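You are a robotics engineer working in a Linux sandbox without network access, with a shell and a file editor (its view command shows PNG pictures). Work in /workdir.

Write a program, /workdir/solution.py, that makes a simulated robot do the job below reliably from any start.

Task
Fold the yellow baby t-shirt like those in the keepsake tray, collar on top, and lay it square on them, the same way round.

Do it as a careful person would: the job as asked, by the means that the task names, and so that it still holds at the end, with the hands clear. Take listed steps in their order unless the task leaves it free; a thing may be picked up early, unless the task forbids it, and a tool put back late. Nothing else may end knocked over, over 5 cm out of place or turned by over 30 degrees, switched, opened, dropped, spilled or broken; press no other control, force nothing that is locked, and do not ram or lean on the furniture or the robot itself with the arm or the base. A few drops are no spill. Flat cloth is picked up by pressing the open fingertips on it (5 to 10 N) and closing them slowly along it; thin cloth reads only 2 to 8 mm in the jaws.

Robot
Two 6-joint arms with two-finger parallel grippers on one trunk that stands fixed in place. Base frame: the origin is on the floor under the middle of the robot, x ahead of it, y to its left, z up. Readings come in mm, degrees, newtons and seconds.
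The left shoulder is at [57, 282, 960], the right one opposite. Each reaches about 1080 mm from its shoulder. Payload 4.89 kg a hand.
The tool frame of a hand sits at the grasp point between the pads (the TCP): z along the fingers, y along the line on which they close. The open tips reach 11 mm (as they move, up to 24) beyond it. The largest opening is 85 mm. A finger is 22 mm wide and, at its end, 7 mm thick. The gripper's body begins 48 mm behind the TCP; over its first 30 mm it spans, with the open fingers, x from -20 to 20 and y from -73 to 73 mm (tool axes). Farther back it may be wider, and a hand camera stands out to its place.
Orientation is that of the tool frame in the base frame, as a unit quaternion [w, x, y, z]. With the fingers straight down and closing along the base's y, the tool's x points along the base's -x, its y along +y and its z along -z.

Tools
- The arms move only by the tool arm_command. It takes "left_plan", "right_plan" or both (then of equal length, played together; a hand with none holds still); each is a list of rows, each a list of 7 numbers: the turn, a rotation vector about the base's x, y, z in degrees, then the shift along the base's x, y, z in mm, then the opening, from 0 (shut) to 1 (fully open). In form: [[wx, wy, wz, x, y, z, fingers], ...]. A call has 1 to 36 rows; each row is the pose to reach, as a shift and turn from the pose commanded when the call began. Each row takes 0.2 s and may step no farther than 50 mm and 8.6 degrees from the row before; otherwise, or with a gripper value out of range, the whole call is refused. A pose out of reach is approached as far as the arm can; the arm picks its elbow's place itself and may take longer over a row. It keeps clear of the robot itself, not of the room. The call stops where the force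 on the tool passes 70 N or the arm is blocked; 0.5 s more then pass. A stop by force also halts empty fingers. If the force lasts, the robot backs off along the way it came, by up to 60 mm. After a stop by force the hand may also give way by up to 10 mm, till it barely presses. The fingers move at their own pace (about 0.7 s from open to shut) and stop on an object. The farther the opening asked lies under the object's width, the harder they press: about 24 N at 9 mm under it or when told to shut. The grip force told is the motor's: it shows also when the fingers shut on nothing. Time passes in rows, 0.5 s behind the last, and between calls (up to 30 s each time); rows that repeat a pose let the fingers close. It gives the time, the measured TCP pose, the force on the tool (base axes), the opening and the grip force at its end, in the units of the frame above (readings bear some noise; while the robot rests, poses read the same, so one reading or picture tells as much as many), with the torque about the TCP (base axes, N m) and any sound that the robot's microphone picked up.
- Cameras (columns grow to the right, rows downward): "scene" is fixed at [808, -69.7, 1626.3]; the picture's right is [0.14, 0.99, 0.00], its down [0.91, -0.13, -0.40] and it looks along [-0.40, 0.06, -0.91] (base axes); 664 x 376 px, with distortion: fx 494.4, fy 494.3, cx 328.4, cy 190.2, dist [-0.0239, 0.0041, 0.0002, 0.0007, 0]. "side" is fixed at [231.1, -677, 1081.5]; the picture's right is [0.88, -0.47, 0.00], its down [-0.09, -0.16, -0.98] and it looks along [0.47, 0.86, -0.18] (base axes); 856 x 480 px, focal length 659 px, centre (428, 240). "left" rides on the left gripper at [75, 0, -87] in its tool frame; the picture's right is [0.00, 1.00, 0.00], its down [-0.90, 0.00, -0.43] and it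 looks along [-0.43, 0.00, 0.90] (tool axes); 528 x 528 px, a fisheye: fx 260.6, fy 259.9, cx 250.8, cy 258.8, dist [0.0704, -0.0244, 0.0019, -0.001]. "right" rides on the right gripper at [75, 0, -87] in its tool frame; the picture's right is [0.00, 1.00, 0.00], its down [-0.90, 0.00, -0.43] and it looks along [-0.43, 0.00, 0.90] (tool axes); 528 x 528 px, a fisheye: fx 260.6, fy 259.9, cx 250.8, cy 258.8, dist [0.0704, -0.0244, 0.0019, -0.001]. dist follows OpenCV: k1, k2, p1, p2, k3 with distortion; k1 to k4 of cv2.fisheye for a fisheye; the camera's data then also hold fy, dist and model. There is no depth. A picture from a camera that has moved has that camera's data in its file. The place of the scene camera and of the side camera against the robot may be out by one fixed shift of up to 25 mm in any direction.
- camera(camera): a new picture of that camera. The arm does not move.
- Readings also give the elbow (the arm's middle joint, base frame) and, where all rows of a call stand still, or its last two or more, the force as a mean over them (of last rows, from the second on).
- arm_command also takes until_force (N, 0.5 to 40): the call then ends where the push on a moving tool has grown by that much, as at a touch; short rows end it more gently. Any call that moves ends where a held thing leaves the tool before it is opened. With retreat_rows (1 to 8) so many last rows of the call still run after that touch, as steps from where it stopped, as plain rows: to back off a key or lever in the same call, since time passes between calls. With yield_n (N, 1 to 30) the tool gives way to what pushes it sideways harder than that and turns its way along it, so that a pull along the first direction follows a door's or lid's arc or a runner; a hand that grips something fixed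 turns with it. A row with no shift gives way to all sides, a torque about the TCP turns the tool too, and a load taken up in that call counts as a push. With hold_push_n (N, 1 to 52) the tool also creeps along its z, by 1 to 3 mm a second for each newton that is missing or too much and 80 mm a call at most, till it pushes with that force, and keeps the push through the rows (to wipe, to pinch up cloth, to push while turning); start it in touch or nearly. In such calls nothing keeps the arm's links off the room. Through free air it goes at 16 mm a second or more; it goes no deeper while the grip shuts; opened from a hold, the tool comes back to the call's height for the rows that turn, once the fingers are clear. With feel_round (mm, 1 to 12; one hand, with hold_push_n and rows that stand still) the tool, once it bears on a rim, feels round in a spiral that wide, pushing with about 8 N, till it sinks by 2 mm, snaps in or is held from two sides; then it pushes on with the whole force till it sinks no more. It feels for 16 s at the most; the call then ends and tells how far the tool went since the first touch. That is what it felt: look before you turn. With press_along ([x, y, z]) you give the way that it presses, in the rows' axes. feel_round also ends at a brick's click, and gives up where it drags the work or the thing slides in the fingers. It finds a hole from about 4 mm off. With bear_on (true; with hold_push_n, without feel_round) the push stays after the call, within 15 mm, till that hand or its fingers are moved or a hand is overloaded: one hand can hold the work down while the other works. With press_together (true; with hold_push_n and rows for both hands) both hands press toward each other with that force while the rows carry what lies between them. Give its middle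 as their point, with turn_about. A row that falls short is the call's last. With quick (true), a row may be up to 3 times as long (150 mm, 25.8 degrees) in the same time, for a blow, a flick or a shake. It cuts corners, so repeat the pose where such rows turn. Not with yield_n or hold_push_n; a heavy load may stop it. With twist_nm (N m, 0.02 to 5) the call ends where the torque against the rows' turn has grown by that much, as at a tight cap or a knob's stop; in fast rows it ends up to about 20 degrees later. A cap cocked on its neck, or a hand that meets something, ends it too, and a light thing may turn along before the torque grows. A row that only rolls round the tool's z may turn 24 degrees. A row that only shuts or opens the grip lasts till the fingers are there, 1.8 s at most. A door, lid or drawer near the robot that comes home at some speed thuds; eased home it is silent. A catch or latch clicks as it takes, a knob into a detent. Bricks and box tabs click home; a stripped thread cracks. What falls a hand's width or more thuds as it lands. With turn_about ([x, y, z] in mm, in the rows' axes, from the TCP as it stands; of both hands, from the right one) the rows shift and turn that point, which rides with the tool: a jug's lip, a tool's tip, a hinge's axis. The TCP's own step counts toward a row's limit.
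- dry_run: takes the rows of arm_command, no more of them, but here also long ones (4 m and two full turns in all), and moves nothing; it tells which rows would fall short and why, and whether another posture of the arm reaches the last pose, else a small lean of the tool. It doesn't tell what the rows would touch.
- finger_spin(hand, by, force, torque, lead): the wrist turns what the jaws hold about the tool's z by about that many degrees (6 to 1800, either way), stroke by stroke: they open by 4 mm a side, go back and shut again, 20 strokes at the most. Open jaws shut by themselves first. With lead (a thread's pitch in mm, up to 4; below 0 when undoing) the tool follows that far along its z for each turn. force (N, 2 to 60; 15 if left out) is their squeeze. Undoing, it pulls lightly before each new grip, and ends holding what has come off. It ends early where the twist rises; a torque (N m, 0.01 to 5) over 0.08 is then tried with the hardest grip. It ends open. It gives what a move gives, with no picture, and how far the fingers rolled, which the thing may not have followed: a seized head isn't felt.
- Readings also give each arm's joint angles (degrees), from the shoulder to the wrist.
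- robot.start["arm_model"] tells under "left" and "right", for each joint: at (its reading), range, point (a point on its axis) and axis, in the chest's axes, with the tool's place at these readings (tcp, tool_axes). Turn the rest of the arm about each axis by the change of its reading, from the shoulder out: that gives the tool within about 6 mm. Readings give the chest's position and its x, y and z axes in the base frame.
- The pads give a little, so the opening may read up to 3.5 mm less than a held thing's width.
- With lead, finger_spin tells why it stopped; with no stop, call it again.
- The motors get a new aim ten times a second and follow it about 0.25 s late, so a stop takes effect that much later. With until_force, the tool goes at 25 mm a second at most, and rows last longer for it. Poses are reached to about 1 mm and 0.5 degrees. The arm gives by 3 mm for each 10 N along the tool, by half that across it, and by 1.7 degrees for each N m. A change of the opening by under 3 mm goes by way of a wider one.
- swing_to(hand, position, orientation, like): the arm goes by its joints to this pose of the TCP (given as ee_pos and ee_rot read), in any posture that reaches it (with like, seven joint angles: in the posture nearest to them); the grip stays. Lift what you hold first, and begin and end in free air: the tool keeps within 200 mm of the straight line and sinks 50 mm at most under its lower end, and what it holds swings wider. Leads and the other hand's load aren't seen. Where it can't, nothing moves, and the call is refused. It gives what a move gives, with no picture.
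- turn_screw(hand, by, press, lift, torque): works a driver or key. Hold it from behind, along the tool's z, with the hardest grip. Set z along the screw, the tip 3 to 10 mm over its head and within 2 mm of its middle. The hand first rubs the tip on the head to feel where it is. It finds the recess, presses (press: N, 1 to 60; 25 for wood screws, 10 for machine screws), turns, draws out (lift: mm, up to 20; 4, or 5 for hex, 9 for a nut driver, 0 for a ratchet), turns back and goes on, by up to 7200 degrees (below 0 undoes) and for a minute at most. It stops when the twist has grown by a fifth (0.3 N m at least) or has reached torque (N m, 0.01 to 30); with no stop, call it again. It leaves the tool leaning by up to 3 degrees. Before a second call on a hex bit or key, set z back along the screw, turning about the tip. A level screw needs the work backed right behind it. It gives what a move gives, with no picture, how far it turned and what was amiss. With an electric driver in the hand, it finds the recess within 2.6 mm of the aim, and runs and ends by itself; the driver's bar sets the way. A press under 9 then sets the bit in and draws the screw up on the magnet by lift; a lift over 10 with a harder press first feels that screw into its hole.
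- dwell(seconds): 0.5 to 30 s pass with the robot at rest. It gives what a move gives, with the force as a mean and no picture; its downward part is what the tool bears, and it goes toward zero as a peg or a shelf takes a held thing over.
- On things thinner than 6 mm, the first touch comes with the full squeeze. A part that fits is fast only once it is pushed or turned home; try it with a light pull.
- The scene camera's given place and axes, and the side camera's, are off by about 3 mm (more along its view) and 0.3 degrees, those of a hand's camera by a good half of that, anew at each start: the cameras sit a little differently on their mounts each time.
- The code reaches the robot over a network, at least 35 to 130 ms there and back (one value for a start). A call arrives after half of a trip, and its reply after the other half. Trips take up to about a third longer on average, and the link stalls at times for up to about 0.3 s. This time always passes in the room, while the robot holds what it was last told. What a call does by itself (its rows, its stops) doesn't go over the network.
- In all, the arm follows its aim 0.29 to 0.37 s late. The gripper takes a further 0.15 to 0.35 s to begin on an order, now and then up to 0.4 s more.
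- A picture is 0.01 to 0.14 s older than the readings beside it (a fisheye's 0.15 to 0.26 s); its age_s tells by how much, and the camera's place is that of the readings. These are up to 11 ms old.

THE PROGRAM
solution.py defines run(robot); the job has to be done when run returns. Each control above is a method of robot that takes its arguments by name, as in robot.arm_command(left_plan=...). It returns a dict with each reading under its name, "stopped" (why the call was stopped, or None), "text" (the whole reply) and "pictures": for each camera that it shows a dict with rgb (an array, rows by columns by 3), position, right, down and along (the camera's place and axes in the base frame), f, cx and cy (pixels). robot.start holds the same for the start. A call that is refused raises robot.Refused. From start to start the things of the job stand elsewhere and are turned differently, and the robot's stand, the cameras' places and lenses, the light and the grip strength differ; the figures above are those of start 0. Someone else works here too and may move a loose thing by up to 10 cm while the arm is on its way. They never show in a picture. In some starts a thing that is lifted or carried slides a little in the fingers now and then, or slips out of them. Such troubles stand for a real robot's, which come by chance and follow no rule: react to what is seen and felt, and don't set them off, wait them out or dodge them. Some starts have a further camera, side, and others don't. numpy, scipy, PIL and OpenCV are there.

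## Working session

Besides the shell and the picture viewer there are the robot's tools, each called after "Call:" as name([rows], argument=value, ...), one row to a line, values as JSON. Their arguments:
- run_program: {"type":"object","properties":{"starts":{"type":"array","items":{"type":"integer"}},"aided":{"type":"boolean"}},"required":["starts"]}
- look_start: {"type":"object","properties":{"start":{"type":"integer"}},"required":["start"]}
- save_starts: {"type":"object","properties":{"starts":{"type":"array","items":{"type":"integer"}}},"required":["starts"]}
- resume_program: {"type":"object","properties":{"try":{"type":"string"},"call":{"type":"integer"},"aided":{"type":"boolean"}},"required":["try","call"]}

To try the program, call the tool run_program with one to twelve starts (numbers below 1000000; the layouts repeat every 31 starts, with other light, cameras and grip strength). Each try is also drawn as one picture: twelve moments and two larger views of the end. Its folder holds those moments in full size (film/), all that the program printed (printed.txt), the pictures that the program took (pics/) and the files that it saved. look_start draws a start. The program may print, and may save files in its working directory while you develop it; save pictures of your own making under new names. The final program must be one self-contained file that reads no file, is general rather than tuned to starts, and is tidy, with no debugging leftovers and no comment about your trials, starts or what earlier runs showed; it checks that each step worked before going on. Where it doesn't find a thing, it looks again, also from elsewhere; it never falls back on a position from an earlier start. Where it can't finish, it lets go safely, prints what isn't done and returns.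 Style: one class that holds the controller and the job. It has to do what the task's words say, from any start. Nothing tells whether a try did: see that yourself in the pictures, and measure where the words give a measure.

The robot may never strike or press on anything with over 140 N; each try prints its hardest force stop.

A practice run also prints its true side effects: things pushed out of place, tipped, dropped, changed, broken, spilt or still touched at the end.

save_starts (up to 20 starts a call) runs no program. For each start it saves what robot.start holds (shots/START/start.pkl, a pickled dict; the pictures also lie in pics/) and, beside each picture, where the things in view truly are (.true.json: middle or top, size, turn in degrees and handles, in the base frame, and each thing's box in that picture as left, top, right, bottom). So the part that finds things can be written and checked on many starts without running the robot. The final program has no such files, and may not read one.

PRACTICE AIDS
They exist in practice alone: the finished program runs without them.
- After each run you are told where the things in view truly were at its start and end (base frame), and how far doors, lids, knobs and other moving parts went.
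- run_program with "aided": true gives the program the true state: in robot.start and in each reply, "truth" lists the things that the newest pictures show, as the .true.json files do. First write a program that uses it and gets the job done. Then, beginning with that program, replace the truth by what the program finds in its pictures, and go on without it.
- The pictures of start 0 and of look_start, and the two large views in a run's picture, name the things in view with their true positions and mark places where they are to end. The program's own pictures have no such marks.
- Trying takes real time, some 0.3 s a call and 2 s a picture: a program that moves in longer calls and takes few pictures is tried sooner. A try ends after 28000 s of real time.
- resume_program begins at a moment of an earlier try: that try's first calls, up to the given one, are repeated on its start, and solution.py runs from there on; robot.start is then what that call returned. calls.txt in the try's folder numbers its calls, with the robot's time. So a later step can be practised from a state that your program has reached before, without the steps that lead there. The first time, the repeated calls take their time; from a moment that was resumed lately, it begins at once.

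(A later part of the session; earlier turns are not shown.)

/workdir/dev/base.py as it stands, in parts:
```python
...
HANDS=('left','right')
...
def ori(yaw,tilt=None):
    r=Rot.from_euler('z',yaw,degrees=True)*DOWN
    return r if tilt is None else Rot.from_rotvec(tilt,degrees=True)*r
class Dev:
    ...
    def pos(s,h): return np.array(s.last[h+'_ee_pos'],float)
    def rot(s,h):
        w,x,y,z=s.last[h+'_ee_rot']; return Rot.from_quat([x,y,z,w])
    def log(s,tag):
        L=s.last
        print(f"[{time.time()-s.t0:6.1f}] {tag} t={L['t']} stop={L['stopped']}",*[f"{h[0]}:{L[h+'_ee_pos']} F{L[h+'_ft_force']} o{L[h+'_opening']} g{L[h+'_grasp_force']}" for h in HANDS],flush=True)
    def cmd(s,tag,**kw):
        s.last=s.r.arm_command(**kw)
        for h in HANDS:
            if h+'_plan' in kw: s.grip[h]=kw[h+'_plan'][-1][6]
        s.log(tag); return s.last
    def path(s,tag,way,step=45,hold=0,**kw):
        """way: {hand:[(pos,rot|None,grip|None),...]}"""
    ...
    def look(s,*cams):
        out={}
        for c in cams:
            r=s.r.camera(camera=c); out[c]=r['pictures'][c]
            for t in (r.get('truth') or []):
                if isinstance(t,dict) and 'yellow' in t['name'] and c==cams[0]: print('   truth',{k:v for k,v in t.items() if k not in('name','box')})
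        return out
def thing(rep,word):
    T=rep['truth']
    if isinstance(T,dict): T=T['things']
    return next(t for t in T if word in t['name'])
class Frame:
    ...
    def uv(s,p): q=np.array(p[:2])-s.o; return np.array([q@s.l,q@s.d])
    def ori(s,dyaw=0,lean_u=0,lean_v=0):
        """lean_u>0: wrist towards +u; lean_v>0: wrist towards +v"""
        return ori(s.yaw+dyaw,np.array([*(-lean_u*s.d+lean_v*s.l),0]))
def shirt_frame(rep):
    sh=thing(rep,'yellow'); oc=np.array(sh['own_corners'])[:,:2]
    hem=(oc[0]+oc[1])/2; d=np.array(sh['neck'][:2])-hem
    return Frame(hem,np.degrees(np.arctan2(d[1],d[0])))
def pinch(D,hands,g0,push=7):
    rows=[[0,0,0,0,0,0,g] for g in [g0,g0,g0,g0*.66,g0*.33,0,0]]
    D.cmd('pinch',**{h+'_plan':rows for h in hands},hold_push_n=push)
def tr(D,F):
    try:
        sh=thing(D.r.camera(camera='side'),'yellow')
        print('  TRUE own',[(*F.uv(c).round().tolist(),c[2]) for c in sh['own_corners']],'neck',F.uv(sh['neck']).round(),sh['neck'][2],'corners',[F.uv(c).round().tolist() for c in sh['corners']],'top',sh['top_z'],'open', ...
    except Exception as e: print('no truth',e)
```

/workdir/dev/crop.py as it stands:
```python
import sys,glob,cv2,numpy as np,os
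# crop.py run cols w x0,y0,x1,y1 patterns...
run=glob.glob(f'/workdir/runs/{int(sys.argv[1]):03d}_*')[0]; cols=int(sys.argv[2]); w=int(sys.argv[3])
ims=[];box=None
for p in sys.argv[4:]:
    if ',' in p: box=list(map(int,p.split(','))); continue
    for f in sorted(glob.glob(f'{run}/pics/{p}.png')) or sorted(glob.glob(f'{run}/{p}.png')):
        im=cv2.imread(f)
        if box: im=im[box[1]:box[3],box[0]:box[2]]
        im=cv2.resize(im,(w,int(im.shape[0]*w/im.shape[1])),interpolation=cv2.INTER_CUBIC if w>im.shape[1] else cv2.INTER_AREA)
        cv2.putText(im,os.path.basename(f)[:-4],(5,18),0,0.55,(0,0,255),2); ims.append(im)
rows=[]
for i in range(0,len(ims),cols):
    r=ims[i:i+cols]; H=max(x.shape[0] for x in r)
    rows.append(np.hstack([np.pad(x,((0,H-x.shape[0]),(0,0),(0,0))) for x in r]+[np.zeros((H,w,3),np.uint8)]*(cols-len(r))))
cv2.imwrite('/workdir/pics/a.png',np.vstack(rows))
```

```bash
cd /workdir; python3 dev/crop.py 8 4 420 400,60,856,480 '0[3-9]*_side' 0,0,528,440 '0[4-9]?_right'  '0[3-9]?_left'
```

```text
(no output)
```

View /workdir/pics/a.png

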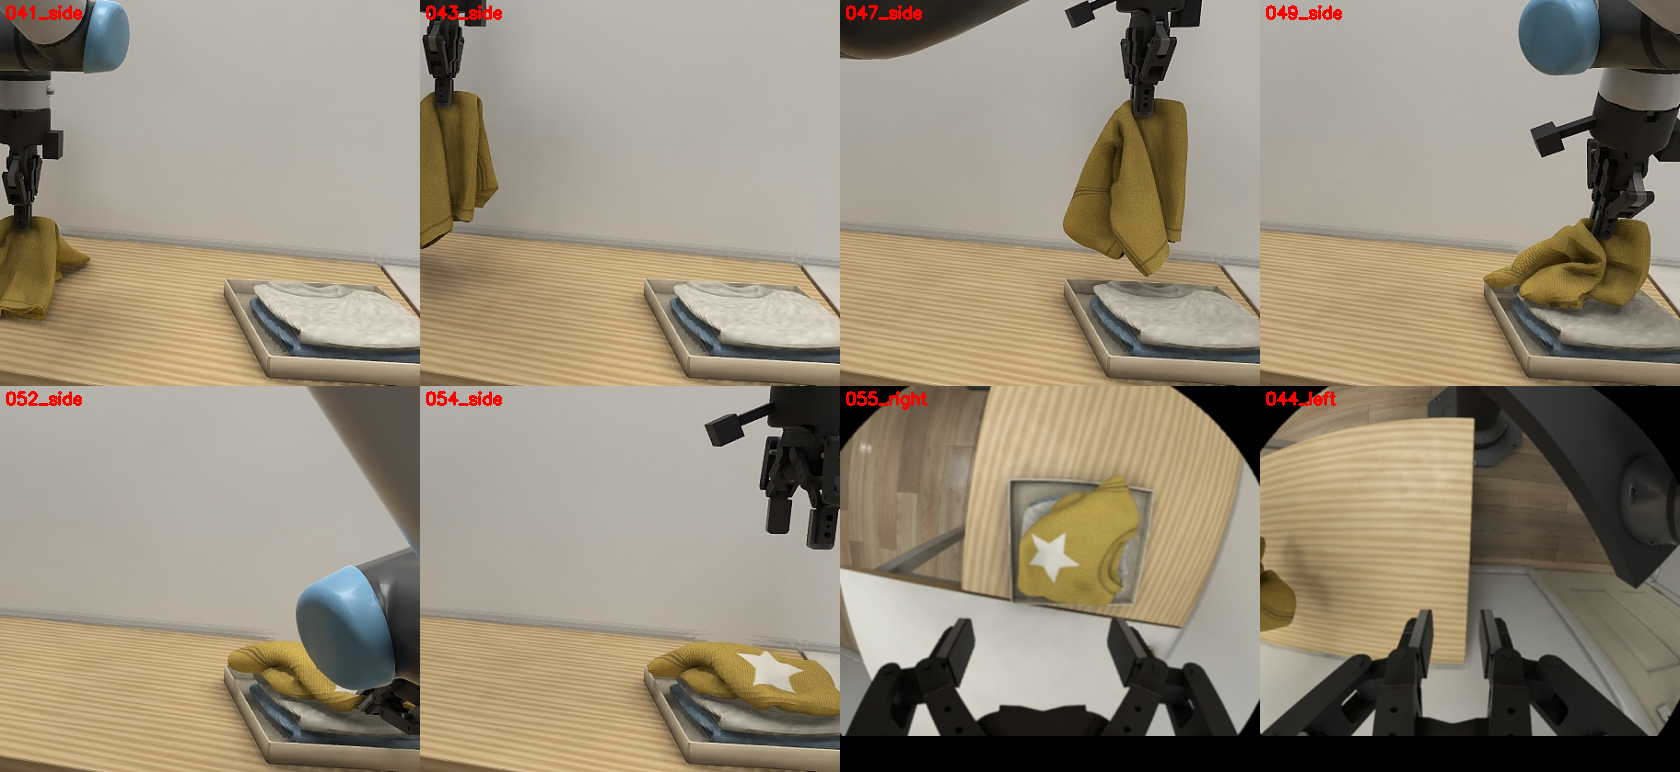

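```bash
cd /workdir; cat > dev/cam.py <<'EOF'
import numpy as np, cv2, json, pickle
def project(cam,P):
    P=np.asarray(P,float); q=(P-np.array(cam['position']))@np.array([cam['right'],cam['down'],cam['along']]).T
    x,y,z=q[...,0],q[...,1],q[...,2]; k=np.array(cam.get('dist',[0]*5),float)
    if cam.get('model')=='fisheye':
        r=np.hypot(x,y)+1e-9; t=np.arctan2(r,z); td=t*(1+k[0]*t**2+k[1]*t**4+k[2]*t**6+k[3]*t**8); a,b=x/r*td,y/r*td; ok=t<1.35
    else:
        ok=z>1; z=np.maximum(z,1); a,b=x/z,y/z; r2=a*a+b*b; ok&=r2<1.5; g=1+k[0]*r2+k[1]*r2**2+k[4]*r2**3
        a,b=a*g+2*k[2]*a*b+k[3]*(r2+2*a*a),b*g+k[2]*(r2+2*b*b)+2*k[3]*a*b
    return np.where(ok,cam['f']*a+cam['cx'],-1),np.where(ok,cam.get('fy',cam['f'])*b+cam['cy'],-1)
def top(cam,o,yaw,z,ur,vr,res=1.0):
    a=np.radians(yaw); d=np.array([np.cos(a),np.sin(a)]); l=np.array([-d[1],d[0]])
    U,V=np.meshgrid(np.arange(ur[1],ur[0],-res),np.arange(vr[1],vr[0],-res))
    P=np.dstack([o[0]+U*l[0]+V*d[0],o[1]+U*l[1]+V*d[1],np.full(U.shape,z)])
    x,y=project(cam,P)
    return cv2.remap(cam['rgb'],x.astype('f4'),y.astype('f4'),cv2.INTER_LINEAR)
def load(path):
    c=json.load(open(path+'.json')); c['rgb']=cv2.imread(path+'.png')[:,:,::-1].copy(); return c
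def start(s): return pickle.load(open(f'/workdir/shots/{s}/start.pkl','rb'))
def truth(s):
    import glob; seen={}
    for f in glob.glob(f'/workdir/shots/{s}/pics/*.true.json'):
        for t in json.load(open(f))['things']: seen[t['name'].split()[1 if 'folded' in t['name'] else -1]]=t
    return seen
def grid(im,ur,vr,res=1.0,step=100):
    im=im.copy()
    for u in range(int(np.ceil(ur[0]/step))*step,int(ur[1]),step):
        x=int((ur[1]-u)/res); cv2.line(im,(x,0),(x,8),(255,0,0),1); cv2.putText(im,str(u),(x-12,20),0,.35,(255,0,0))
    for v in range(int(np.ceil(vr[0]/step))*step,int(vr[1]),step):
        y=int((vr[1]-v)/res); cv2.line(im,(0,y),(8,y),(255,0,0),1); cv2.putText(im,str(v),(10,y+4),0,.35,(255,0,0))
    return im
EOF
cd dev; python3 -c "
from cam import *
rows=[]
for s,yaw in((0,45),(17,0),(20,45)):
    d=start(s); o=truth(s)['t-shirt']['centre']; ur,vr=(-750,550),(-330,380)
    rows.append(np.hstack([grid(top(d['pictures'][c],o,yaw,740,ur,vr,1.5),ur,vr,1.5) for c in('left','right')]))
cv2.imwrite('../pics/a.png',np.vstack(rows)[:,:,::-1])
for s in range(31):
    t=truth(s)
    if 'cream' not in t: continue
    c=np.array(t['cream']['centre'][:2]); a=np.radians(t['cream']['yaw']+90); dd=np.array([np.cos(a),np.sin(a)]); l=np.array([-dd[1],dd[0]])
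    sh=np.array(t['t-shirt']['centre'][:2])-c
    print(s,'L near %.0f far %.0f'%tuple(np.linalg.norm(c+58*l+v*dd-[60,420]) for v in(-85,80)),'R push %.0f'%np.linalg.norm(c-130*l-[60,-420]),'shirt u %.0f v %.0f'%(sh@l,sh@dd),end=' | ' if s%2==0 else '\n')
"
```

```text
0 L near 1021 far 1002 R push 929 shirt u 379 v 140 | 1 L near 1050 far 1087 R push 989 shirt u 386 v -25
3 L near 1037 far 1092 R push 977 shirt u 345 v -90
4 L near 985 far 1028 R push 885 shirt u 385 v 13 | 5 L near 960 far 952 R push 891 shirt u 387 v 78
6 L near 934 far 973 R push 941 shirt u 362 v 21 | 7 L near 980 far 1023 R push 876 shirt u 372 v -35
8 L near 1119 far 1159 R push 563 shirt u 360 v 140 | 10 L near 960 far 968 R push 877 shirt u 412 v 82 | 11 L near 1054 far 1055 R push 999 shirt u 355 v 49
12 L near 1010 far 1017 R push 952 shirt u 347 v 61 | 13 L near 1006 far 1002 R push 927 shirt u 369 v 102
14 L near 1001 far 1019 R push 953 shirt u 384 v 37 | 15 L near 1010 far 1040 R push 970 shirt u 358 v -32
16 L near 967 far 987 R push 951 shirt u 413 v 10 | 17 L near 1116 far 1144 R push 581 shirt u 343 v 87
18 L near 953 far 967 R push 886 shirt u 394 v 37 | 19 L near 1102 far 1145 R push 556 shirt u 394 v 72
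20 L near 1088 far 1131 R push 958 shirt u 406 v -41 | 21 L near 998 far 995 R push 912 shirt u 338 v 75
23 L near 1020 far 1031 R push 948 shirt u 351 v 69
24 L near 1021 far 1006 R push 972 shirt u 420 v 75 | 25 L near 977 far 978 R push 962 shirt u 381 v 104
26 L near 1003 far 1042 R push 952 shirt u 398 v -54 | 27 L near 1018 far 1011 R push 904 shirt u 398 v 123
28 L near 1011 far 1032 R push 946 shirt u 377 v 2 | 29 L near 1026 far 1043 R push 953 shirt u 393 v 43
30 L near 977 far 994 R push 903 shirt u 371 v 76 | 
```

View /workdir/pics/a.png

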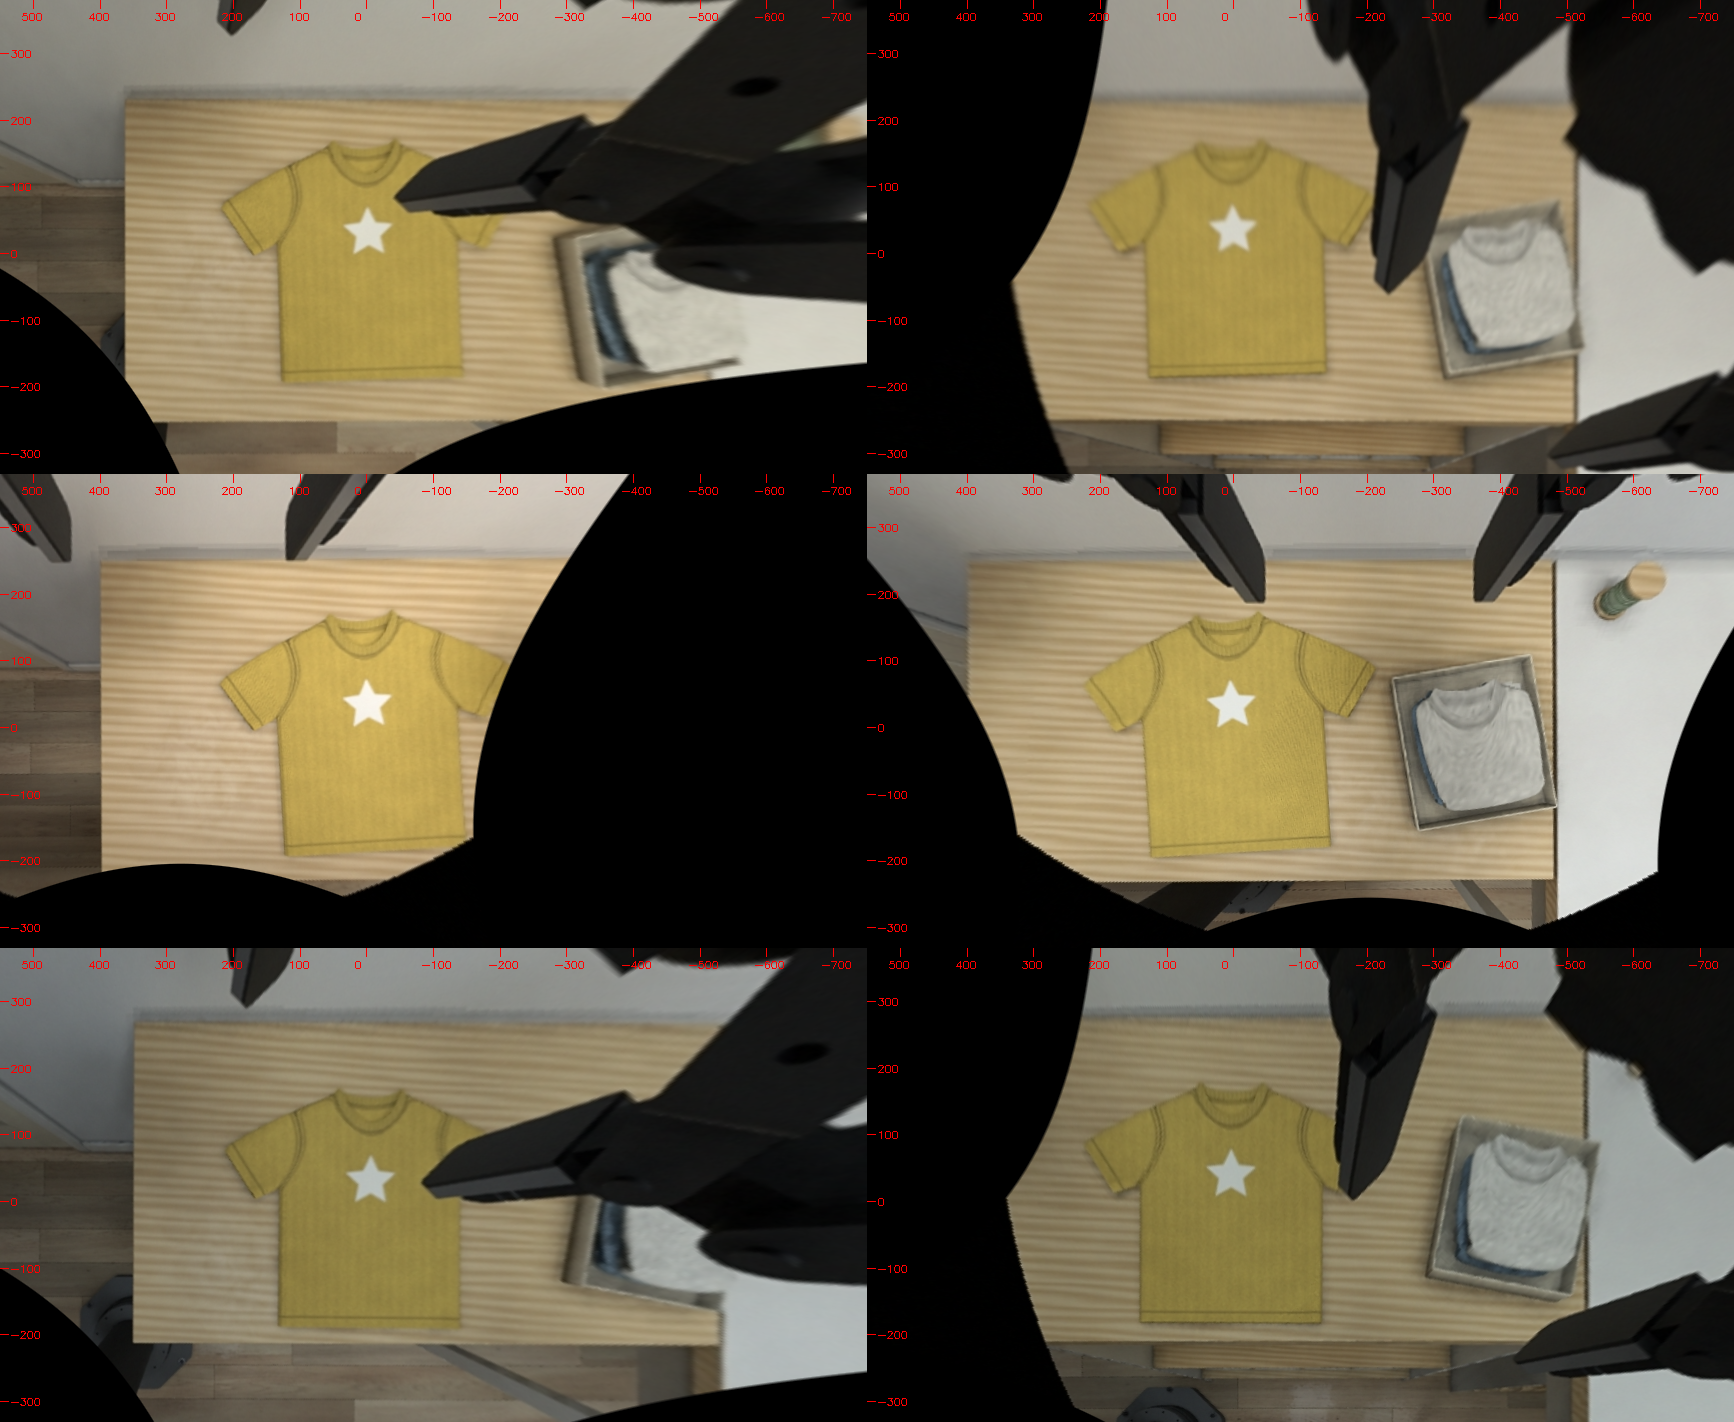

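```bash
cd /workdir/dev; python3 -c "
from cam import *
rows=[]
for s,yaw in((20,45),(0,45)):
    d=start(s); o=truth(s)['t-shirt']['centre']; ur,vr=(-600,-440),(-300,-100)
    rows.append(np.hstack([grid(top(d['pictures'][c],o,yaw,740,ur,vr,0.5),ur,vr,0.5,20) for c in('left','right','side')]))
a=np.vstack(rows)[:,:,::-1]
b=cv2.resize(start(0)['pictures']['side']['rgb'][300:480,700:856,::-1],(693,800),interpolation=cv2.INTER_CUBIC)
cv2.imwrite('../pics/a.png',np.hstack([a,b]))
for s in (20,0):
    d=start(s); o=np.array(truth(s)['t-shirt']['centre'])
    for c in('left','right','side'):
        q=d['pictures'][c]['position']-o; print(s,c,round((q[1]-q[0])*.7071),round((q[1]+q[0])*.7071),round(q[2]+2))
"
```

```text
20 left 256 -35 417
20 right -121 -299 376
20 side -632 -30 435
0 left 269 31 384
0 right -167 -370 405
0 side -234 -814 342
```

View /workdir/pics/a.png

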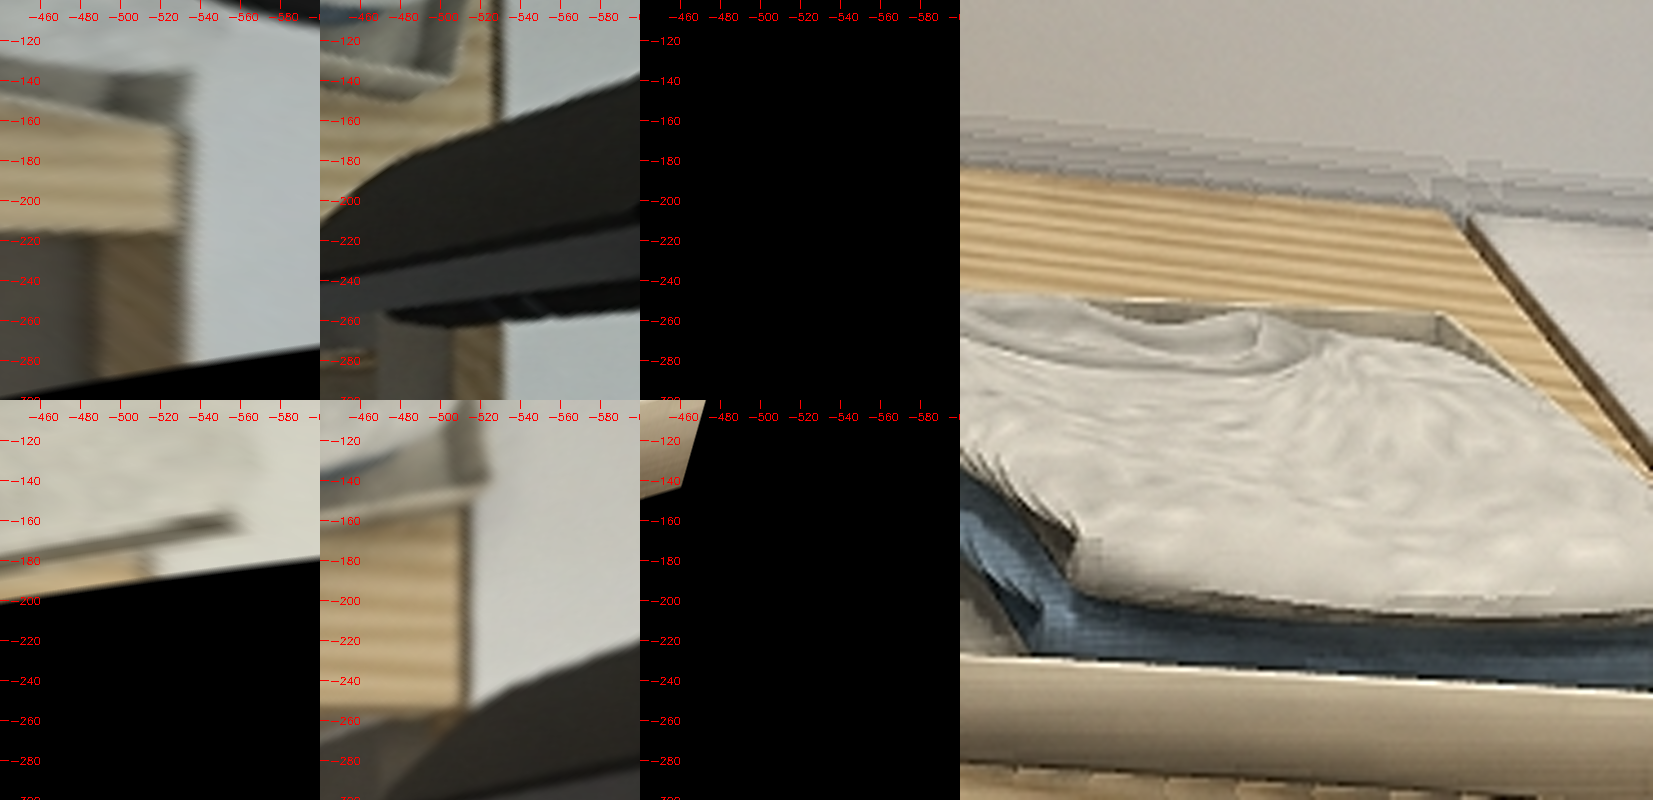

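```bash
cd /workdir; cat > dev/e5lib.py <<'EOF'
def under(D,F,side,u0,g0=0.35,vs=(305,30),lean=(0,30),extra=0,inward=120):
    V=dict(zip(HANDS,vs)); LN=dict(zip(HANDS,lean))
    W=lambda pts:{h:[(F(side*(u0+du),V[h],z-ln*LN[h]*0.1),F.ori(0,side*ln*LN[h]),g) for du,z,ln,g in pts] for h in HANDS}
    D.path('over',W([(0,830,0,g0),(0,768,0,g0)]))
    pinch(D,HANDS,g0)
    D.path('fold',W([(-10,790,0,0),(-inward*.45,855,0,0),(-inward,900,.3,0),(-inward+20,880,.7,0),(-inward+65,825,1,0),(-inward+100,790,1,0),(extra,775,1,0)]),step=22)
    D.path('open',W([(extra,775,1,0.25),(extra,775,1,0.25),(extra+25,830,1,0.25),(extra+15,900,0,g0)]))
    tr(D,F)
def tray_frame(D):
    t=thing(D.r.camera(camera='right'),'cream baby'); print('  stack',t['centre'],t['yaw'])
    return Frame(t['centre'],t['yaw']+90)
def half(D,F,T,vm=176,uu=58,g0=0.4,tilt=12):
    S={'left':1,'right':-1}
    W=lambda G,pts:{h:[(G(S[h]*uu,v,z),G.ori(-90*S[h],S[h]*tilt,ln),g) for v,z,ln,g in pts] for h in HANDS}
    D.path('over',{h:[(F(S[h]*(uu+90),vm,900),F.ori(-90*S[h],S[h]*tilt),g0)] for h in HANDS})
    D.path('over',W(F,[(vm,830,0,g0),(vm,775,0,g0)]))
    pinch(D,HANDS,g0)
    D.path('lift',W(F,[(vm,1010,0,0)]),step=30)
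    tr(D,F)
    D.path('carry',W(T,[(80,1010,0,0),(80,975,0,0)]),step=35,hold=2)
    tr(D,T)
    D.path('lay',W(T,[(0,890,-15,0)]),step=20)
    tr(D,T)
    D.path('lay',W(T,[(-60,835,-30,0),(-85,818,-35,0)]),step=15)
    tr(D,T)
    D.path('open',W(T,[(-85,818,-35,.25),(-85,818,-35,.25),(-125,875,-35,.25),(-125,950,0,.25)]))
    tr(D,T)
EOF
cat > dev/e5.py <<'EOF'
def run(robot):
    D=Dev(robot); F=shirt_frame(robot.start)
    under(D,F,1,80,extra=110,inward=60)
    sh=thing(robot.camera(camera='side'),'yellow'); du=F.uv(sh['own_corners'][1])[0]+135
    print('shift',du)
    F=Frame(F(du,0,0),F.yaw)
    under(D,F,-1,80,extra=-5)
    T=Frame((877,-259),55)
    D.path('away',{'left':[(F(150,150,1000),F.ori(-90),1)],'right':[(T(-20,0,1000),T.ori(90,15),1)]})
    D.look('left','right')
    h='right'; R=T.ori(90,30)
    D.path('totray',{h:[(T(-135,0,830),R,1),(T(-135,0,762),R,1)]})
    D.path('push',{h:[(T(-114+60,0,762),R,1)]},step=12,hold=2)
    D.path('push',{h:[(T(-114+130,0,762),R,1)]},step=12,hold=2)
    D.path('up',{h:[(T(-130+130,0,762),R,1),(T(-130+130,0,850),R,1),(T(110,0,1000),T.ori(90),1)]})
    T=tray_frame(D)
    half(D,Frame(F(5,0,0),F.yaw),T)
    D.look('right','left')
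EOF
cat dev/base.py dev/e5lib.py dev/e5.py > solution.py
```

```text
(no output)
```

Call:
run_program(starts=[0], aided=true)

```text
start 0: the program ran to its end; ended at 68 s after 34 calls; force stops 0; side effects: keep tray was pushed out of place; picture: runs/009_start0/film.png
truly, at the start (base frame, mm): yellow baby t-shirt middle [641.0, 64.0, 742.0], its own corners (two of the hem, then the upper outer ends) [[418.0, 24.0, 742.0], [614.0, -161.0, 744.0], [853.0, -15.0, 743.0], [549.0, 271.0, 743.0]], the middle of its top edge [751.0, 181.0, 742.0], 100% lying open; folded cream baby top middle [877.0, -264.0, 774.0], turned -34.0 degrees; folded blue baby top middle [876.0, -254.0, 754.0], turned -36.0 degrees; cream keepsake tray middle [877.0, -259.0, 752.0], turned -35.0 degrees
truly, at the end (base frame, mm): yellow baby t-shirt middle [774.0, -204.0, 799.0], its own corners (two of the hem, then the upper outer ends) [[745.0, -125.0, 786.0], [851.0, -198.0, 787.0], [828.0, -184.0, 792.0], [770.0, -169.0, 789.0]], the middle of its top edge [816.0, -126.0, 786.0], 33% lying open; folded cream baby top middle [773.0, -189.0, 774.0], turned -34.0 degrees; folded blue baby top middle [772.0, -179.0, 754.0], turned -35.0 degrees; cream keepsake tray middle [773.0, -184.0, 752.0], turned -35.0 degrees

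[ 229.2] over t=48.0 stop=None l:[443.7, 241.6, 899.8] F[-0.1, 0.7, -0.3] o34.0 g0.0 r:[657.8, 36.5, 902.7] F[0.3, -0.1, -0.1] o34.2 g0.1
[ 232.5] over t=49.7 stop=None l:[508.3, 182.7, 775.4] F[0.3, -1.1, 0.1] o34.0 g0.0 r:[589.7, 103.5, 774.8] F[-0.2, -0.2, -0.3] o34.2 g0.1
[ 263.0] pinch t=54.0 stop=None l:[510.0, 181.6, 769.5] F[-0.9, 0.3, 6.6] o4.6 g23.8 r:[588.5, 104.7, 769.3] F[-0.9, -1.7, 6.3] o3.6 g23.5
[ 283.1] lift t=56.6 stop=None l:[505.7, 181.7, 1005.4] F[0.4, -0.9, 0.0] o4.6 g23.5 r:[591.2, 101.9, 1005.1] F[-0.4, 0.2, 0.5] o3.6 g23.9
  TRUE own [(48.0, 167.0, 818.0), (-69.0, 167.0, 825.0), (-35.0, 173.0, 855.0), (10.0, 165.0, 873.0)] neck [  0. 194.] 828.0 corners [[75.0, 140.0], [-81.0, 137.0], [-100.0, 219.0], [75.0, 232.0]] top 995.0 open 0.14
[ 304.3] carry t=59.6 stop=None l:[771.2, -92.5, 1013.5] F[0.2, 0.2, 0.0] o4.6 g23.9 r:[851.6, -143.4, 1009.8] F[-0.6, 0.2, 0.6] o3.6 g24.0
  TRUE own [(49.0, 69.0, 826.0), (-59.0, 71.0, 830.0), (-25.0, 78.0, 858.0), (13.0, 65.0, 878.0)] neck [ 6. 96.] 832.0 corners [[81.0, 42.0], [-67.0, 40.0], [-94.0, 122.0], [73.0, 137.0]] top 1001.0 open 0.14
[ 331.3] lay t=62.2 stop=None l:[725.0, -156.5, 889.3] F[0.2, 0.4, -0.5] o4.6 g23.6 r:[820.9, -221.1, 891.3] F[-0.4, 0.4, -0.8] o3.3 g24.1
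  TRUE own [(58.0, 43.0, 786.0), (-68.0, 39.0, 786.0), (-43.0, 36.0, 792.0), (14.0, 16.0, 790.0)] neck [-1. 79.] 786.0 corners [[66.0, -41.0], [-100.0, -17.0], [-90.0, 80.0], [90.0, 72.0]] top 881.0 open 0.24
[ 360.3] lay t=64.8 stop=None l:[677.4, -225.9, 818.8] F[0.7, -0.4, 3.2] o4.6 g23.7 r:[772.8, -289.1, 817.0] F[0.4, -0.9, 0.4] o3.3 g23.9
  TRUE own [(60.0, 37.0, 786.0), (-70.0, 35.0, 788.0), (-43.0, 34.0, 793.0), (14.0, 15.0, 789.0)] neck [-0. 75.] 786.0 corners [[77.0, -74.0], [-89.0, -76.0], [-105.0, 61.0], [100.0, 51.0]] top 820.0 open 0.32
[ 374.4] open t=67.5 stop=None l:[654.3, -258.7, 948.1] F[0.6, -0.5, 0.1] o21.1 g0.0 r:[751.0, -325.7, 949.1] F[0.1, -0.3, -0.6] o21.5 g0.1
  TRUE own [(59.0, 37.0, 786.0), (-70.0, 36.0, 787.0), (-43.0, 35.0, 792.0), (14.0, 15.0, 789.0)] neck [-0. 76.] 786.0 corners [[73.0, -77.0], [-90.0, -77.0], [-102.0, 64.0], [100.0, 53.0]] top 826.0 open 0.33
   truth {'centre': [774.0, -204.0, 799.0], 'corners': [[670.0, -212.0, 809.0], [805.0, -303.0, 789.0], [893.0, -193.0, 783.0], [720.0, -89.0, 794.0]], 'top_z': 826.0, 'own_corners': [[745.0, -125.0, 786.0], [851.0, -198.0, 787.0], [828.0, -184.0, 792.0], [770.0, -169.0, 789.0]], 'lies_open': 0.33, 'neck': [816.0, -126.0, 786.0]}
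```

```bash
cd /workdir; grep -v '^   truth' runs/009_start0/printed.txt | head -19| cut -c1-200; cat runs/009_start0/calls.txt | tr '\n' ';' | sed 's/arm_command/a/g;s/camera/c/g'; ls runs/009_start0/pics | grep png | tr '\n' ' '; python3 dev/crop.py 9 4 420 250,100,800,480 '00[1-9]_side' '0[1-9]*_side' 0,0,528,440 '0[1-9]?_right'  '0[1-9]?_left'
```

```text
[   3.6] over t=3.1 stop=None l:[667.1, 209.5, 767.7] F[0.2, -1.2, -0.3] o29.9 g0.0 r:[480.1, 6.8, 766.0] F[-0.4, 0.3, 2.9] o29.6 g0.1
[  36.6] pinch t=7.9 stop=None l:[667.3, 209.2, 766.3] F[-0.5, 0.2, 7.2] o3.5 g23.9 r:[480.1, 7.1, 766.4] F[-0.3, 0.8, 6.7] o3.4 g19.6
[  77.2] fold t=13.0 stop=None l:[585.4, 282.4, 773.0] F[-0.2, -0.2, 0.3] o3.5 g23.8 r:[399.7, 83.7, 768.4] F[0.0, 0.3, 0.9] o3.4 g19.7
[  85.6] open t=16.0 stop=None l:[574.7, 295.2, 899.2] F[-0.7, 0.4, 0.4] o29.5 g0.0 r:[385.7, 93.5, 901.1] F[-0.4, -0.7, -0.2] o29.8 g0.0
  TRUE own [(143.0, 3.0, 742.0), (-21.0, 10.0, 743.0), (-86.0, 282.0, 744.0), (107.0, 256.0, 741.0)] neck [126. 344.] 742.0 corners [[188.0, 2.0], [-21.0, 10.0], [-86.0, 282.0], [200.0, 330.0]] top 75
shift 113.842971925519
[  89.7] over t=18.2 stop=None l:[700.5, 177.7, 768.3] F[-0.3, -0.6, -0.7] o29.5 g0.0 r:[511.0, -23.3, 770.7] F[-0.3, 0.0, -0.9] o29.8 g0.1
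[ 148.5] pinch t=26.0 stop=None l:[700.4, 177.4, 766.3] F[1.1, -0.2, 5.2] o3.3 g19.2 r:[511.7, -23.4, 766.4] F[1.1, -0.2, 6.4] o6.9 g2.2
[ 195.5] fold t=30.7 stop=None l:[697.7, 179.1, 771.4] F[-0.6, 0.1, 1.1] o3.3 g19.0 r:[508.0, -21.4, 769.5] F[-0.5, -0.5, 0.8] o3.9 g23.7
[ 206.6] open t=33.0 stop=None l:[707.3, 169.1, 898.0] F[-0.3, 0.2, 0.6] o29.7 g0.2 r:[518.8, -30.4, 899.7] F[-0.3, 0.5, 0.3] o29.3 g0.1
  TRUE own [(27.0, 7.0, 742.0), (-47.0, 11.0, 742.0), (8.0, 278.0, 747.0), (-9.0, 256.0, 741.0)] neck [  2. 340.] 742.0 corners [[76.0, 5.0], [-78.0, 11.0], [-89.0, 327.0], [82.0, 326.0]] top 766.0 op
[ 210.7] away t=36.4 stop=None l:[423.8, 224.0, 1003.1] F[-0.1, -0.4, 0.9] o85.1 g0.0 r:[892.4, -269.1, 998.0] F[0.2, -1.4, 0.3] o85.1 g0.0
[ 216.0] totray t=38.6 stop=None l:[424.9, 224.2, 1003.0] F[0.3, -0.3, -0.1] o85.1 g0.0 r:[988.8, -338.6, 762.2] F[-0.3, 0.8, 0.0] o85.1 g0.1
[ 220.3] push t=41.1 stop=None l:[424.7, 224.3, 1003.0] F[0.0, 0.3, 0.1] o85.1 g0.1 r:[920.3, -288.5, 765.4] F[0.4, -2.2, 3.4] o85.1 g0.2
[ 223.7] push t=43.5 stop=None l:[424.8, 224.3, 1003.0] F[0.5, -0.4, -0.3] o85.1 g0.1 r:[865.2, -249.1, 764.5] F[2.1, -0.6, 4.7] o85.1 g0.1
[ 225.4] up t=45.8 stop=None l:[424.8, 224.3, 1002.9] F[0.4, -0.1, 0.5] o85.1 g0.1 r:[788.9, -195.5, 994.4] F[-0.9, 0.6, 0.1] o85.1 g0.1
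  stack [773.0, -189.0, 774.0] -34.0
[ 229.2] over t=48.0 stop=None l:[443.7, 241.6, 899.8] F[-0.1, 0.7, -0.3] o34.0 g0.0 r:[657.8, 36.5, 902.7] F[0.3, -0.1, -0.1] o34.2 g0.1
[ 232.5] over t=49.7 stop=None l:[508.3, 182.7, 775.4] F[0.3, -1.1, 0.1] o34.0 g0.0 r:[589.7, 103.5, 774.8] F[-0.2, -0.2, -0.3] o34.2 g0.1
1 3.1 s a;2 7.9 s a;3 13.0 s a;4 16.0 s a;5 16.1 s c;6 16.1 s c;7 18.2 s a;8 26.0 s a;9 30.7 s a;10 33.0 s a;11 33.1 s c;12 36.4 s a;13 36.4 s c;14 36.5 s c;15 38.6 s a;16 41.1 s a;17 43.5 s a;18 45.8 s a;19 45.8 s c;20 48.0 s a;21 49.7 s a;22 54.0 s a;23 56.6 s a;24 56.6 s c;25 59.6 s a;26 59.6 s c;27 62.2 s a;28 62.2 s c;29 64.8 s a;30 64.8 s c;31 67.5 s a;32 67.5 s c;33 67.6 s c;34 67.7 s c;000_left.png 000_right.png 000_scene.png 000_side.png 007_side.png 008_side.png 016_side.png 018_left.png 019_right.png 026_right.png 032_side.png 035_side.png 037_side.png 040_side.png 042_side.png 043_right.png 044_left.png 
```

View /workdir/pics/a.png

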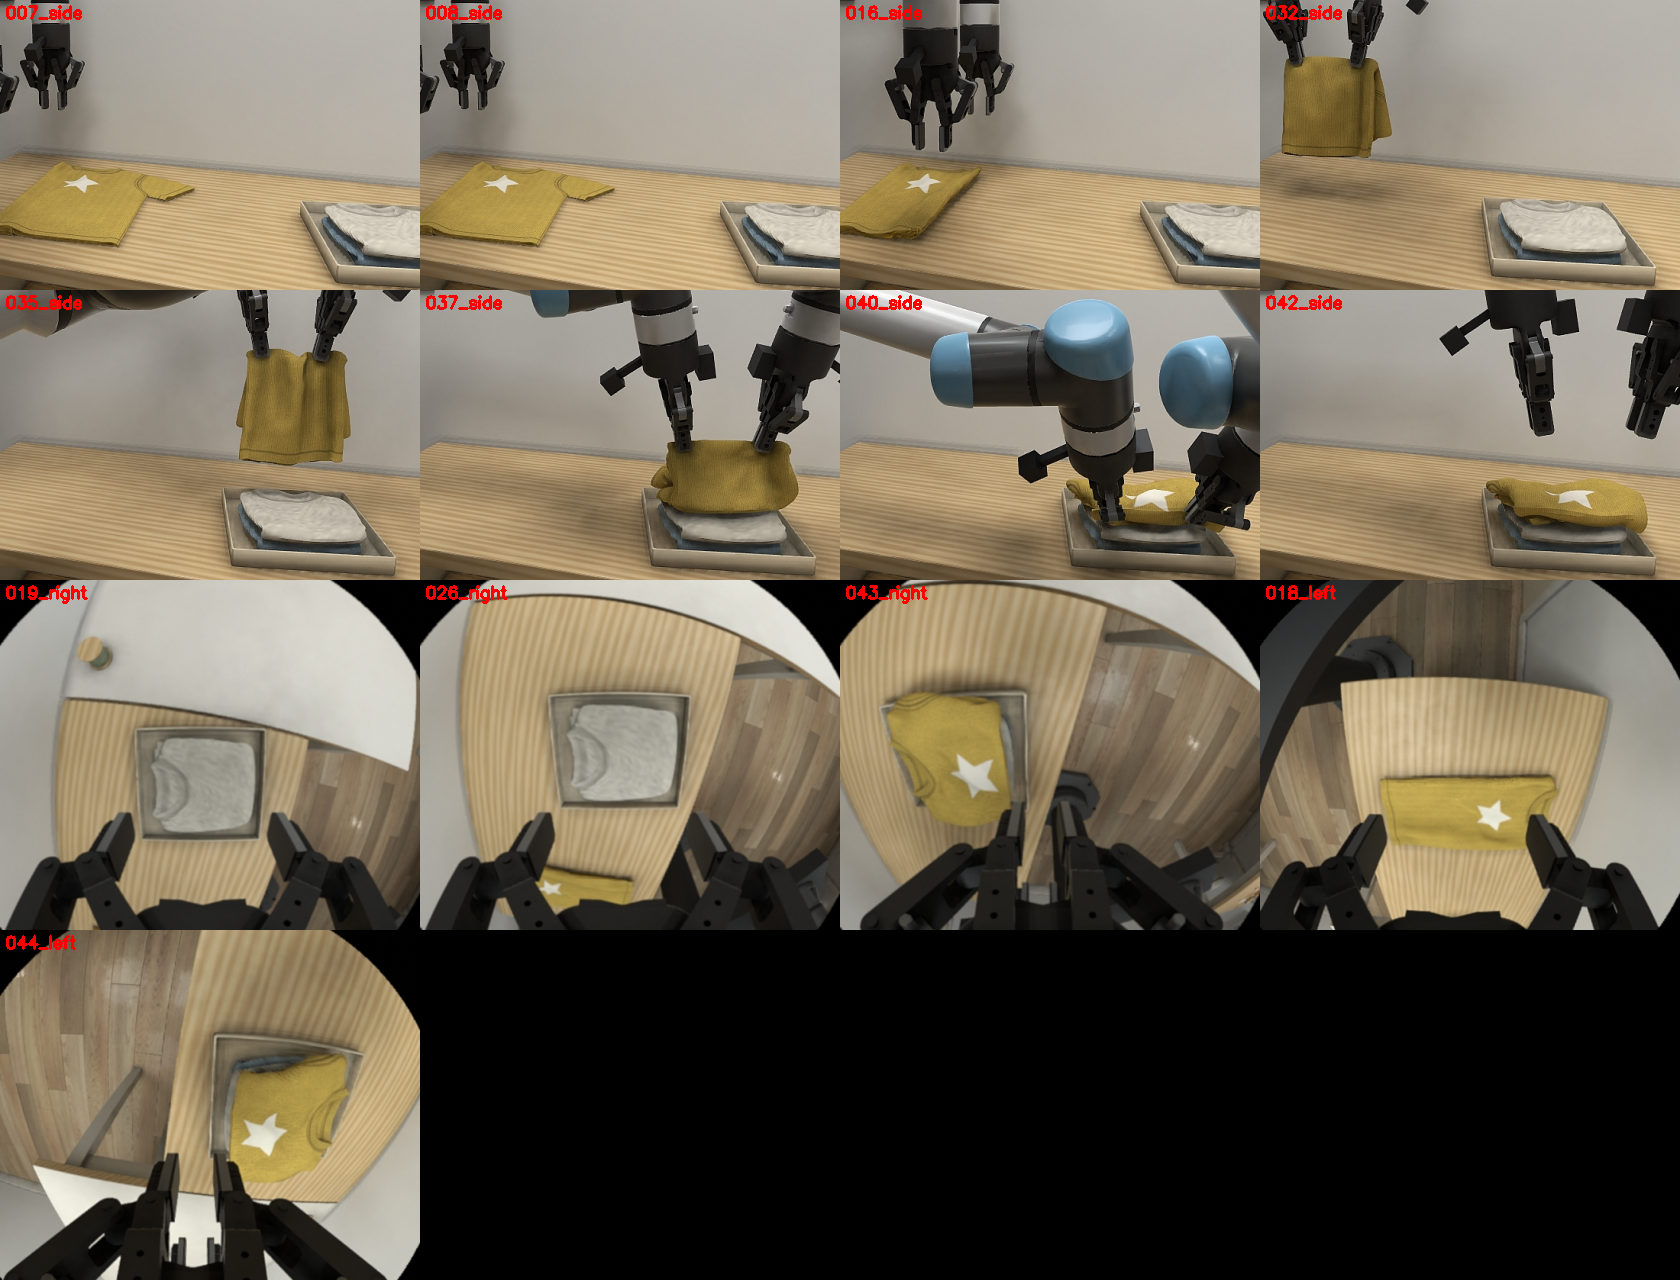

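```bash
cd /workdir; python3 - <<'EOF'
import re
s=open('dev/base.py').read()
s=s.replace("""for h in HANDS],flush=True)
    def cmd""","""for h in HANDS],flush=True)
        extra=[x for x in L['text'].split('\\n') if not x.startswith(('t:','left','right','chest'))]
        if extra: print('    TEXT',extra)
    def cmd""")
open('dev/base.py','w').write(s)
EOF
cat > dev/e6.py <<'EOF'
def dry(D,tag,poses):
    plans={}
    for h,ps in poses.items():
        p0,r0=D.pos(h),D.rot(h)
        plans[h+'_plan']=[[*map(float,(r*r0.inv()).as_rotvec(degrees=True)),*map(float,p-p0),0.0] for p,r in ps]
    try:
        r=D.r.dry_run(**plans); print(tag,'->',r['text'][:600], [k for k in r if k not in('text','pictures','stopped')][:6],r['stopped'])
    except Exception as e: print(tag,'EXC',e)
def run(robot):
    D=Dev(robot); T=Frame((773,-189),56); S={'left':1,'right':-1}
    D.path('a',{h:[(T(S[h]*150,0,1000),T.ori(-90*S[h],S[h]*12),0)] for h in HANDS})
    for z in (1010,975):
      for uu,tl in((58,12),(58,18),(50,18)):
        dry(D,f'z{z} uu{uu} tilt{tl}',{h:[(T(S[h]*uu,80,z),T.ori(-90*S[h],S[h]*tl))] for h in HANDS})
    for uu in (70,58,50,42,34):
        D.path(f'uu{uu}',{h:[(T(S[h]*uu,0,975),T.ori(-90*S[h],S[h]*12),0)] for h in HANDS})
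        print([T.uv(D.pos(h)).round(1) for h in HANDS],[D.last[h+'_joint angles'] for h in HANDS])
    for v in (40,80,120):
        D.path(f'v{v}',{h:[(T(S[h]*58,v,975),T.ori(-90*S[h],S[h]*12),0)] for h in HANDS})
        print([T.uv(D.pos(h)).round(1) for h in HANDS],[D.last[h+'_joint angles'] for h in HANDS])
EOF
cat dev/base.py dev/e6.py > solution.py
```

```text
(no output)
```

Call:
run_program(starts=[0], aided=true)

```text
start 0: the program ran to its end; ended at 13 s after 15 calls; force stops 0; side effects: none; picture: runs/010_start0/film.png
truly, at the start (base frame, mm): yellow baby t-shirt middle [641.0, 64.0, 742.0], its own corners (two of the hem, then the upper outer ends) [[418.0, 24.0, 742.0], [614.0, -161.0, 744.0], [853.0, -15.0, 743.0], [549.0, 271.0, 743.0]], the middle of its top edge [751.0, 181.0, 742.0], 100% lying open; folded cream baby top middle [877.0, -264.0, 774.0], turned -34.0 degrees; folded blue baby top middle [876.0, -254.0, 754.0], turned -36.0 degrees; cream keepsake tray middle [877.0, -259.0, 752.0], turned -35.0 degrees
truly, at the end (base frame, mm): yellow baby t-shirt middle [641.0, 64.0, 742.0], its own corners (two of the hem, then the upper outer ends) [[418.0, 24.0, 742.0], [614.0, -161.0, 744.0], [853.0, -15.0, 743.0], [549.0, 271.0, 743.0]], the middle of its top edge [751.0, 181.0, 742.0], 100% lying open; folded cream baby top middle [877.0, -264.0, 774.0], turned -34.0 degrees; folded blue baby top middle [876.0, -254.0, 754.0], turned -36.0 degrees; cream keepsake tray middle [877.0, -259.0, 752.0], turned -35.0 degrees; green twine spool middle [1184.0, -244.0, 765.0], turned 135.0 degrees

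z975 uu50 tilt18 -> right hand would fall short: row 1 (row 1: joint 3 at its end (1 is at the shoulder); short by 64.0 mm and 5.0 degrees; no clear posture reaches the last pose from here; it does with the tool turned by [2.0, -14.0, -3.0] degrees about the base axes) ['right hand would fall short', 'truth'] None
[   5.8] uu70 t=6.0 stop=None l:[715.9, -149.1, 973.1] F[0.2, -0.7, -1.0] o0.0 g19.1 r:[829.7, -231.7, 973.3] F[-0.6, 0.1, -0.2] o0.0 g19.2
[array([69.6,  1.1]), array([-70.9,  -3.7])] [[31.9, 49.0, 0.0, 48.3, 109.3, 89.5, -2.0], [1.9, 50.1, 0.0, 40.6, 80.9, 83.2, -144.7]]
[   7.2] uu58 t=7.0 stop=None l:[725.4, -157.8, 976.0] F[0.0, 0.1, 0.5] o0.0 g19.5 r:[821.7, -221.2, 975.7] F[0.2, 0.3, -0.3] o0.0 g19.8
[array([56.9, -0.8]), array([-58.4,   0.5])] [[32.1, 51.3, 0.0, 43.8, 107.2, 89.4, -1.8], [2.5, 48.7, 0.0, 42.9, 82.0, 82.6, -144.2]]
[   8.0] uu50 t=7.9 stop=None l:[731.0, -161.3, 975.3] F[0.4, 0.4, 0.3] o0.0 g19.6 r:[814.8, -216.7, 975.0] F[-0.4, -0.6, -0.2] o0.0 g19.7
[array([50.3, -0.5]), array([-50.1,   0.4])] [[32.2, 52.8, 0.0, 41.0, 105.8, 89.9, -1.8], [3.0, 47.7, 0.0, 44.8, 82.9, 83.0, -143.6]]
[   8.7] uu42 t=8.8 stop=None l:[738.8, -165.5, 974.6] F[0.0, -0.4, -0.6] o0.0 g19.6 r:[807.1, -212.6, 975.1] F[0.3, -0.2, -0.4] o0.0 g18.9
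[array([41.5,  0.4]), array([-41.5,  -0.5])] [[32.0, 54.8, 0.0, 37.3, 103.8, 89.2, -1.9], [3.3, 46.5, 0.0, 47.1, 84.0, 82.9, -143.3]]
[   9.6] uu34 t=9.9 stop=None l:[744.4, -170.3, 975.2] F[-0.5, 0.3, -0.3] o0.0 g19.5 r:[801.2, -208.1, 974.8] F[0.1, 0.1, 0.0] o0.0 g19.8
[array([34.2, -0.5]), array([-34.1,  -0.1])] [[32.2, 56.3, 0.0, 34.4, 102.8, 89.9, -1.8], [3.5, 45.8, 0.0, 48.2, 84.1, 82.3, -143.2]]
[  10.5] v40 t=11.0 stop=None l:[747.9, -121.6, 976.1] F[0.1, -0.2, -0.2] o0.0 g19.2 r:[843.5, -186.7, 975.4] F[0.4, 0.9, 0.2] o0.0 g19.7
[array([58.5, 41.8]), array([-57.2,  41.3])] [[29.1, 50.0, 0.0, 46.2, 108.5, 88.8, -4.7], [4.9, 55.5, 0.0, 30.5, 76.5, 82.7, -141.7]]
[  11.5] v80 t=12.3 stop=None l:[771.0, -91.0, 975.8] F[0.0, -0.2, -0.2] o0.0 g18.8 r:[865.1, -154.9, 974.3] F[0.5, 1.4, -0.1] o0.0 g19.7
[array([56.5, 80.1]), array([-57.3,  79.8])] [[26.4, 50.5, 0.0, 45.0, 107.0, 88.1, -7.7], [6.8, 65.7, 0.0, 10.8, 67.7, 81.9, -140.0]]
[  13.3] v120 t=13.4 stop=None l:[790.4, -56.5, 976.0] F[-0.5, -1.0, 0.7] o0.0 g18.9 r:[867.7, -149.7, 973.6] F[-0.4, 0.8, 0.0] o0.0 g19.5
[array([ 59.7, 119.6]), array([-56.5,  85.5])] [[23.8, 49.6, 0.0, 46.7, 108.1, 88.1, -10.4], [7.1, 70.4, 0.0, 1.3, 63.0, 81.9, -139.6]]
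```

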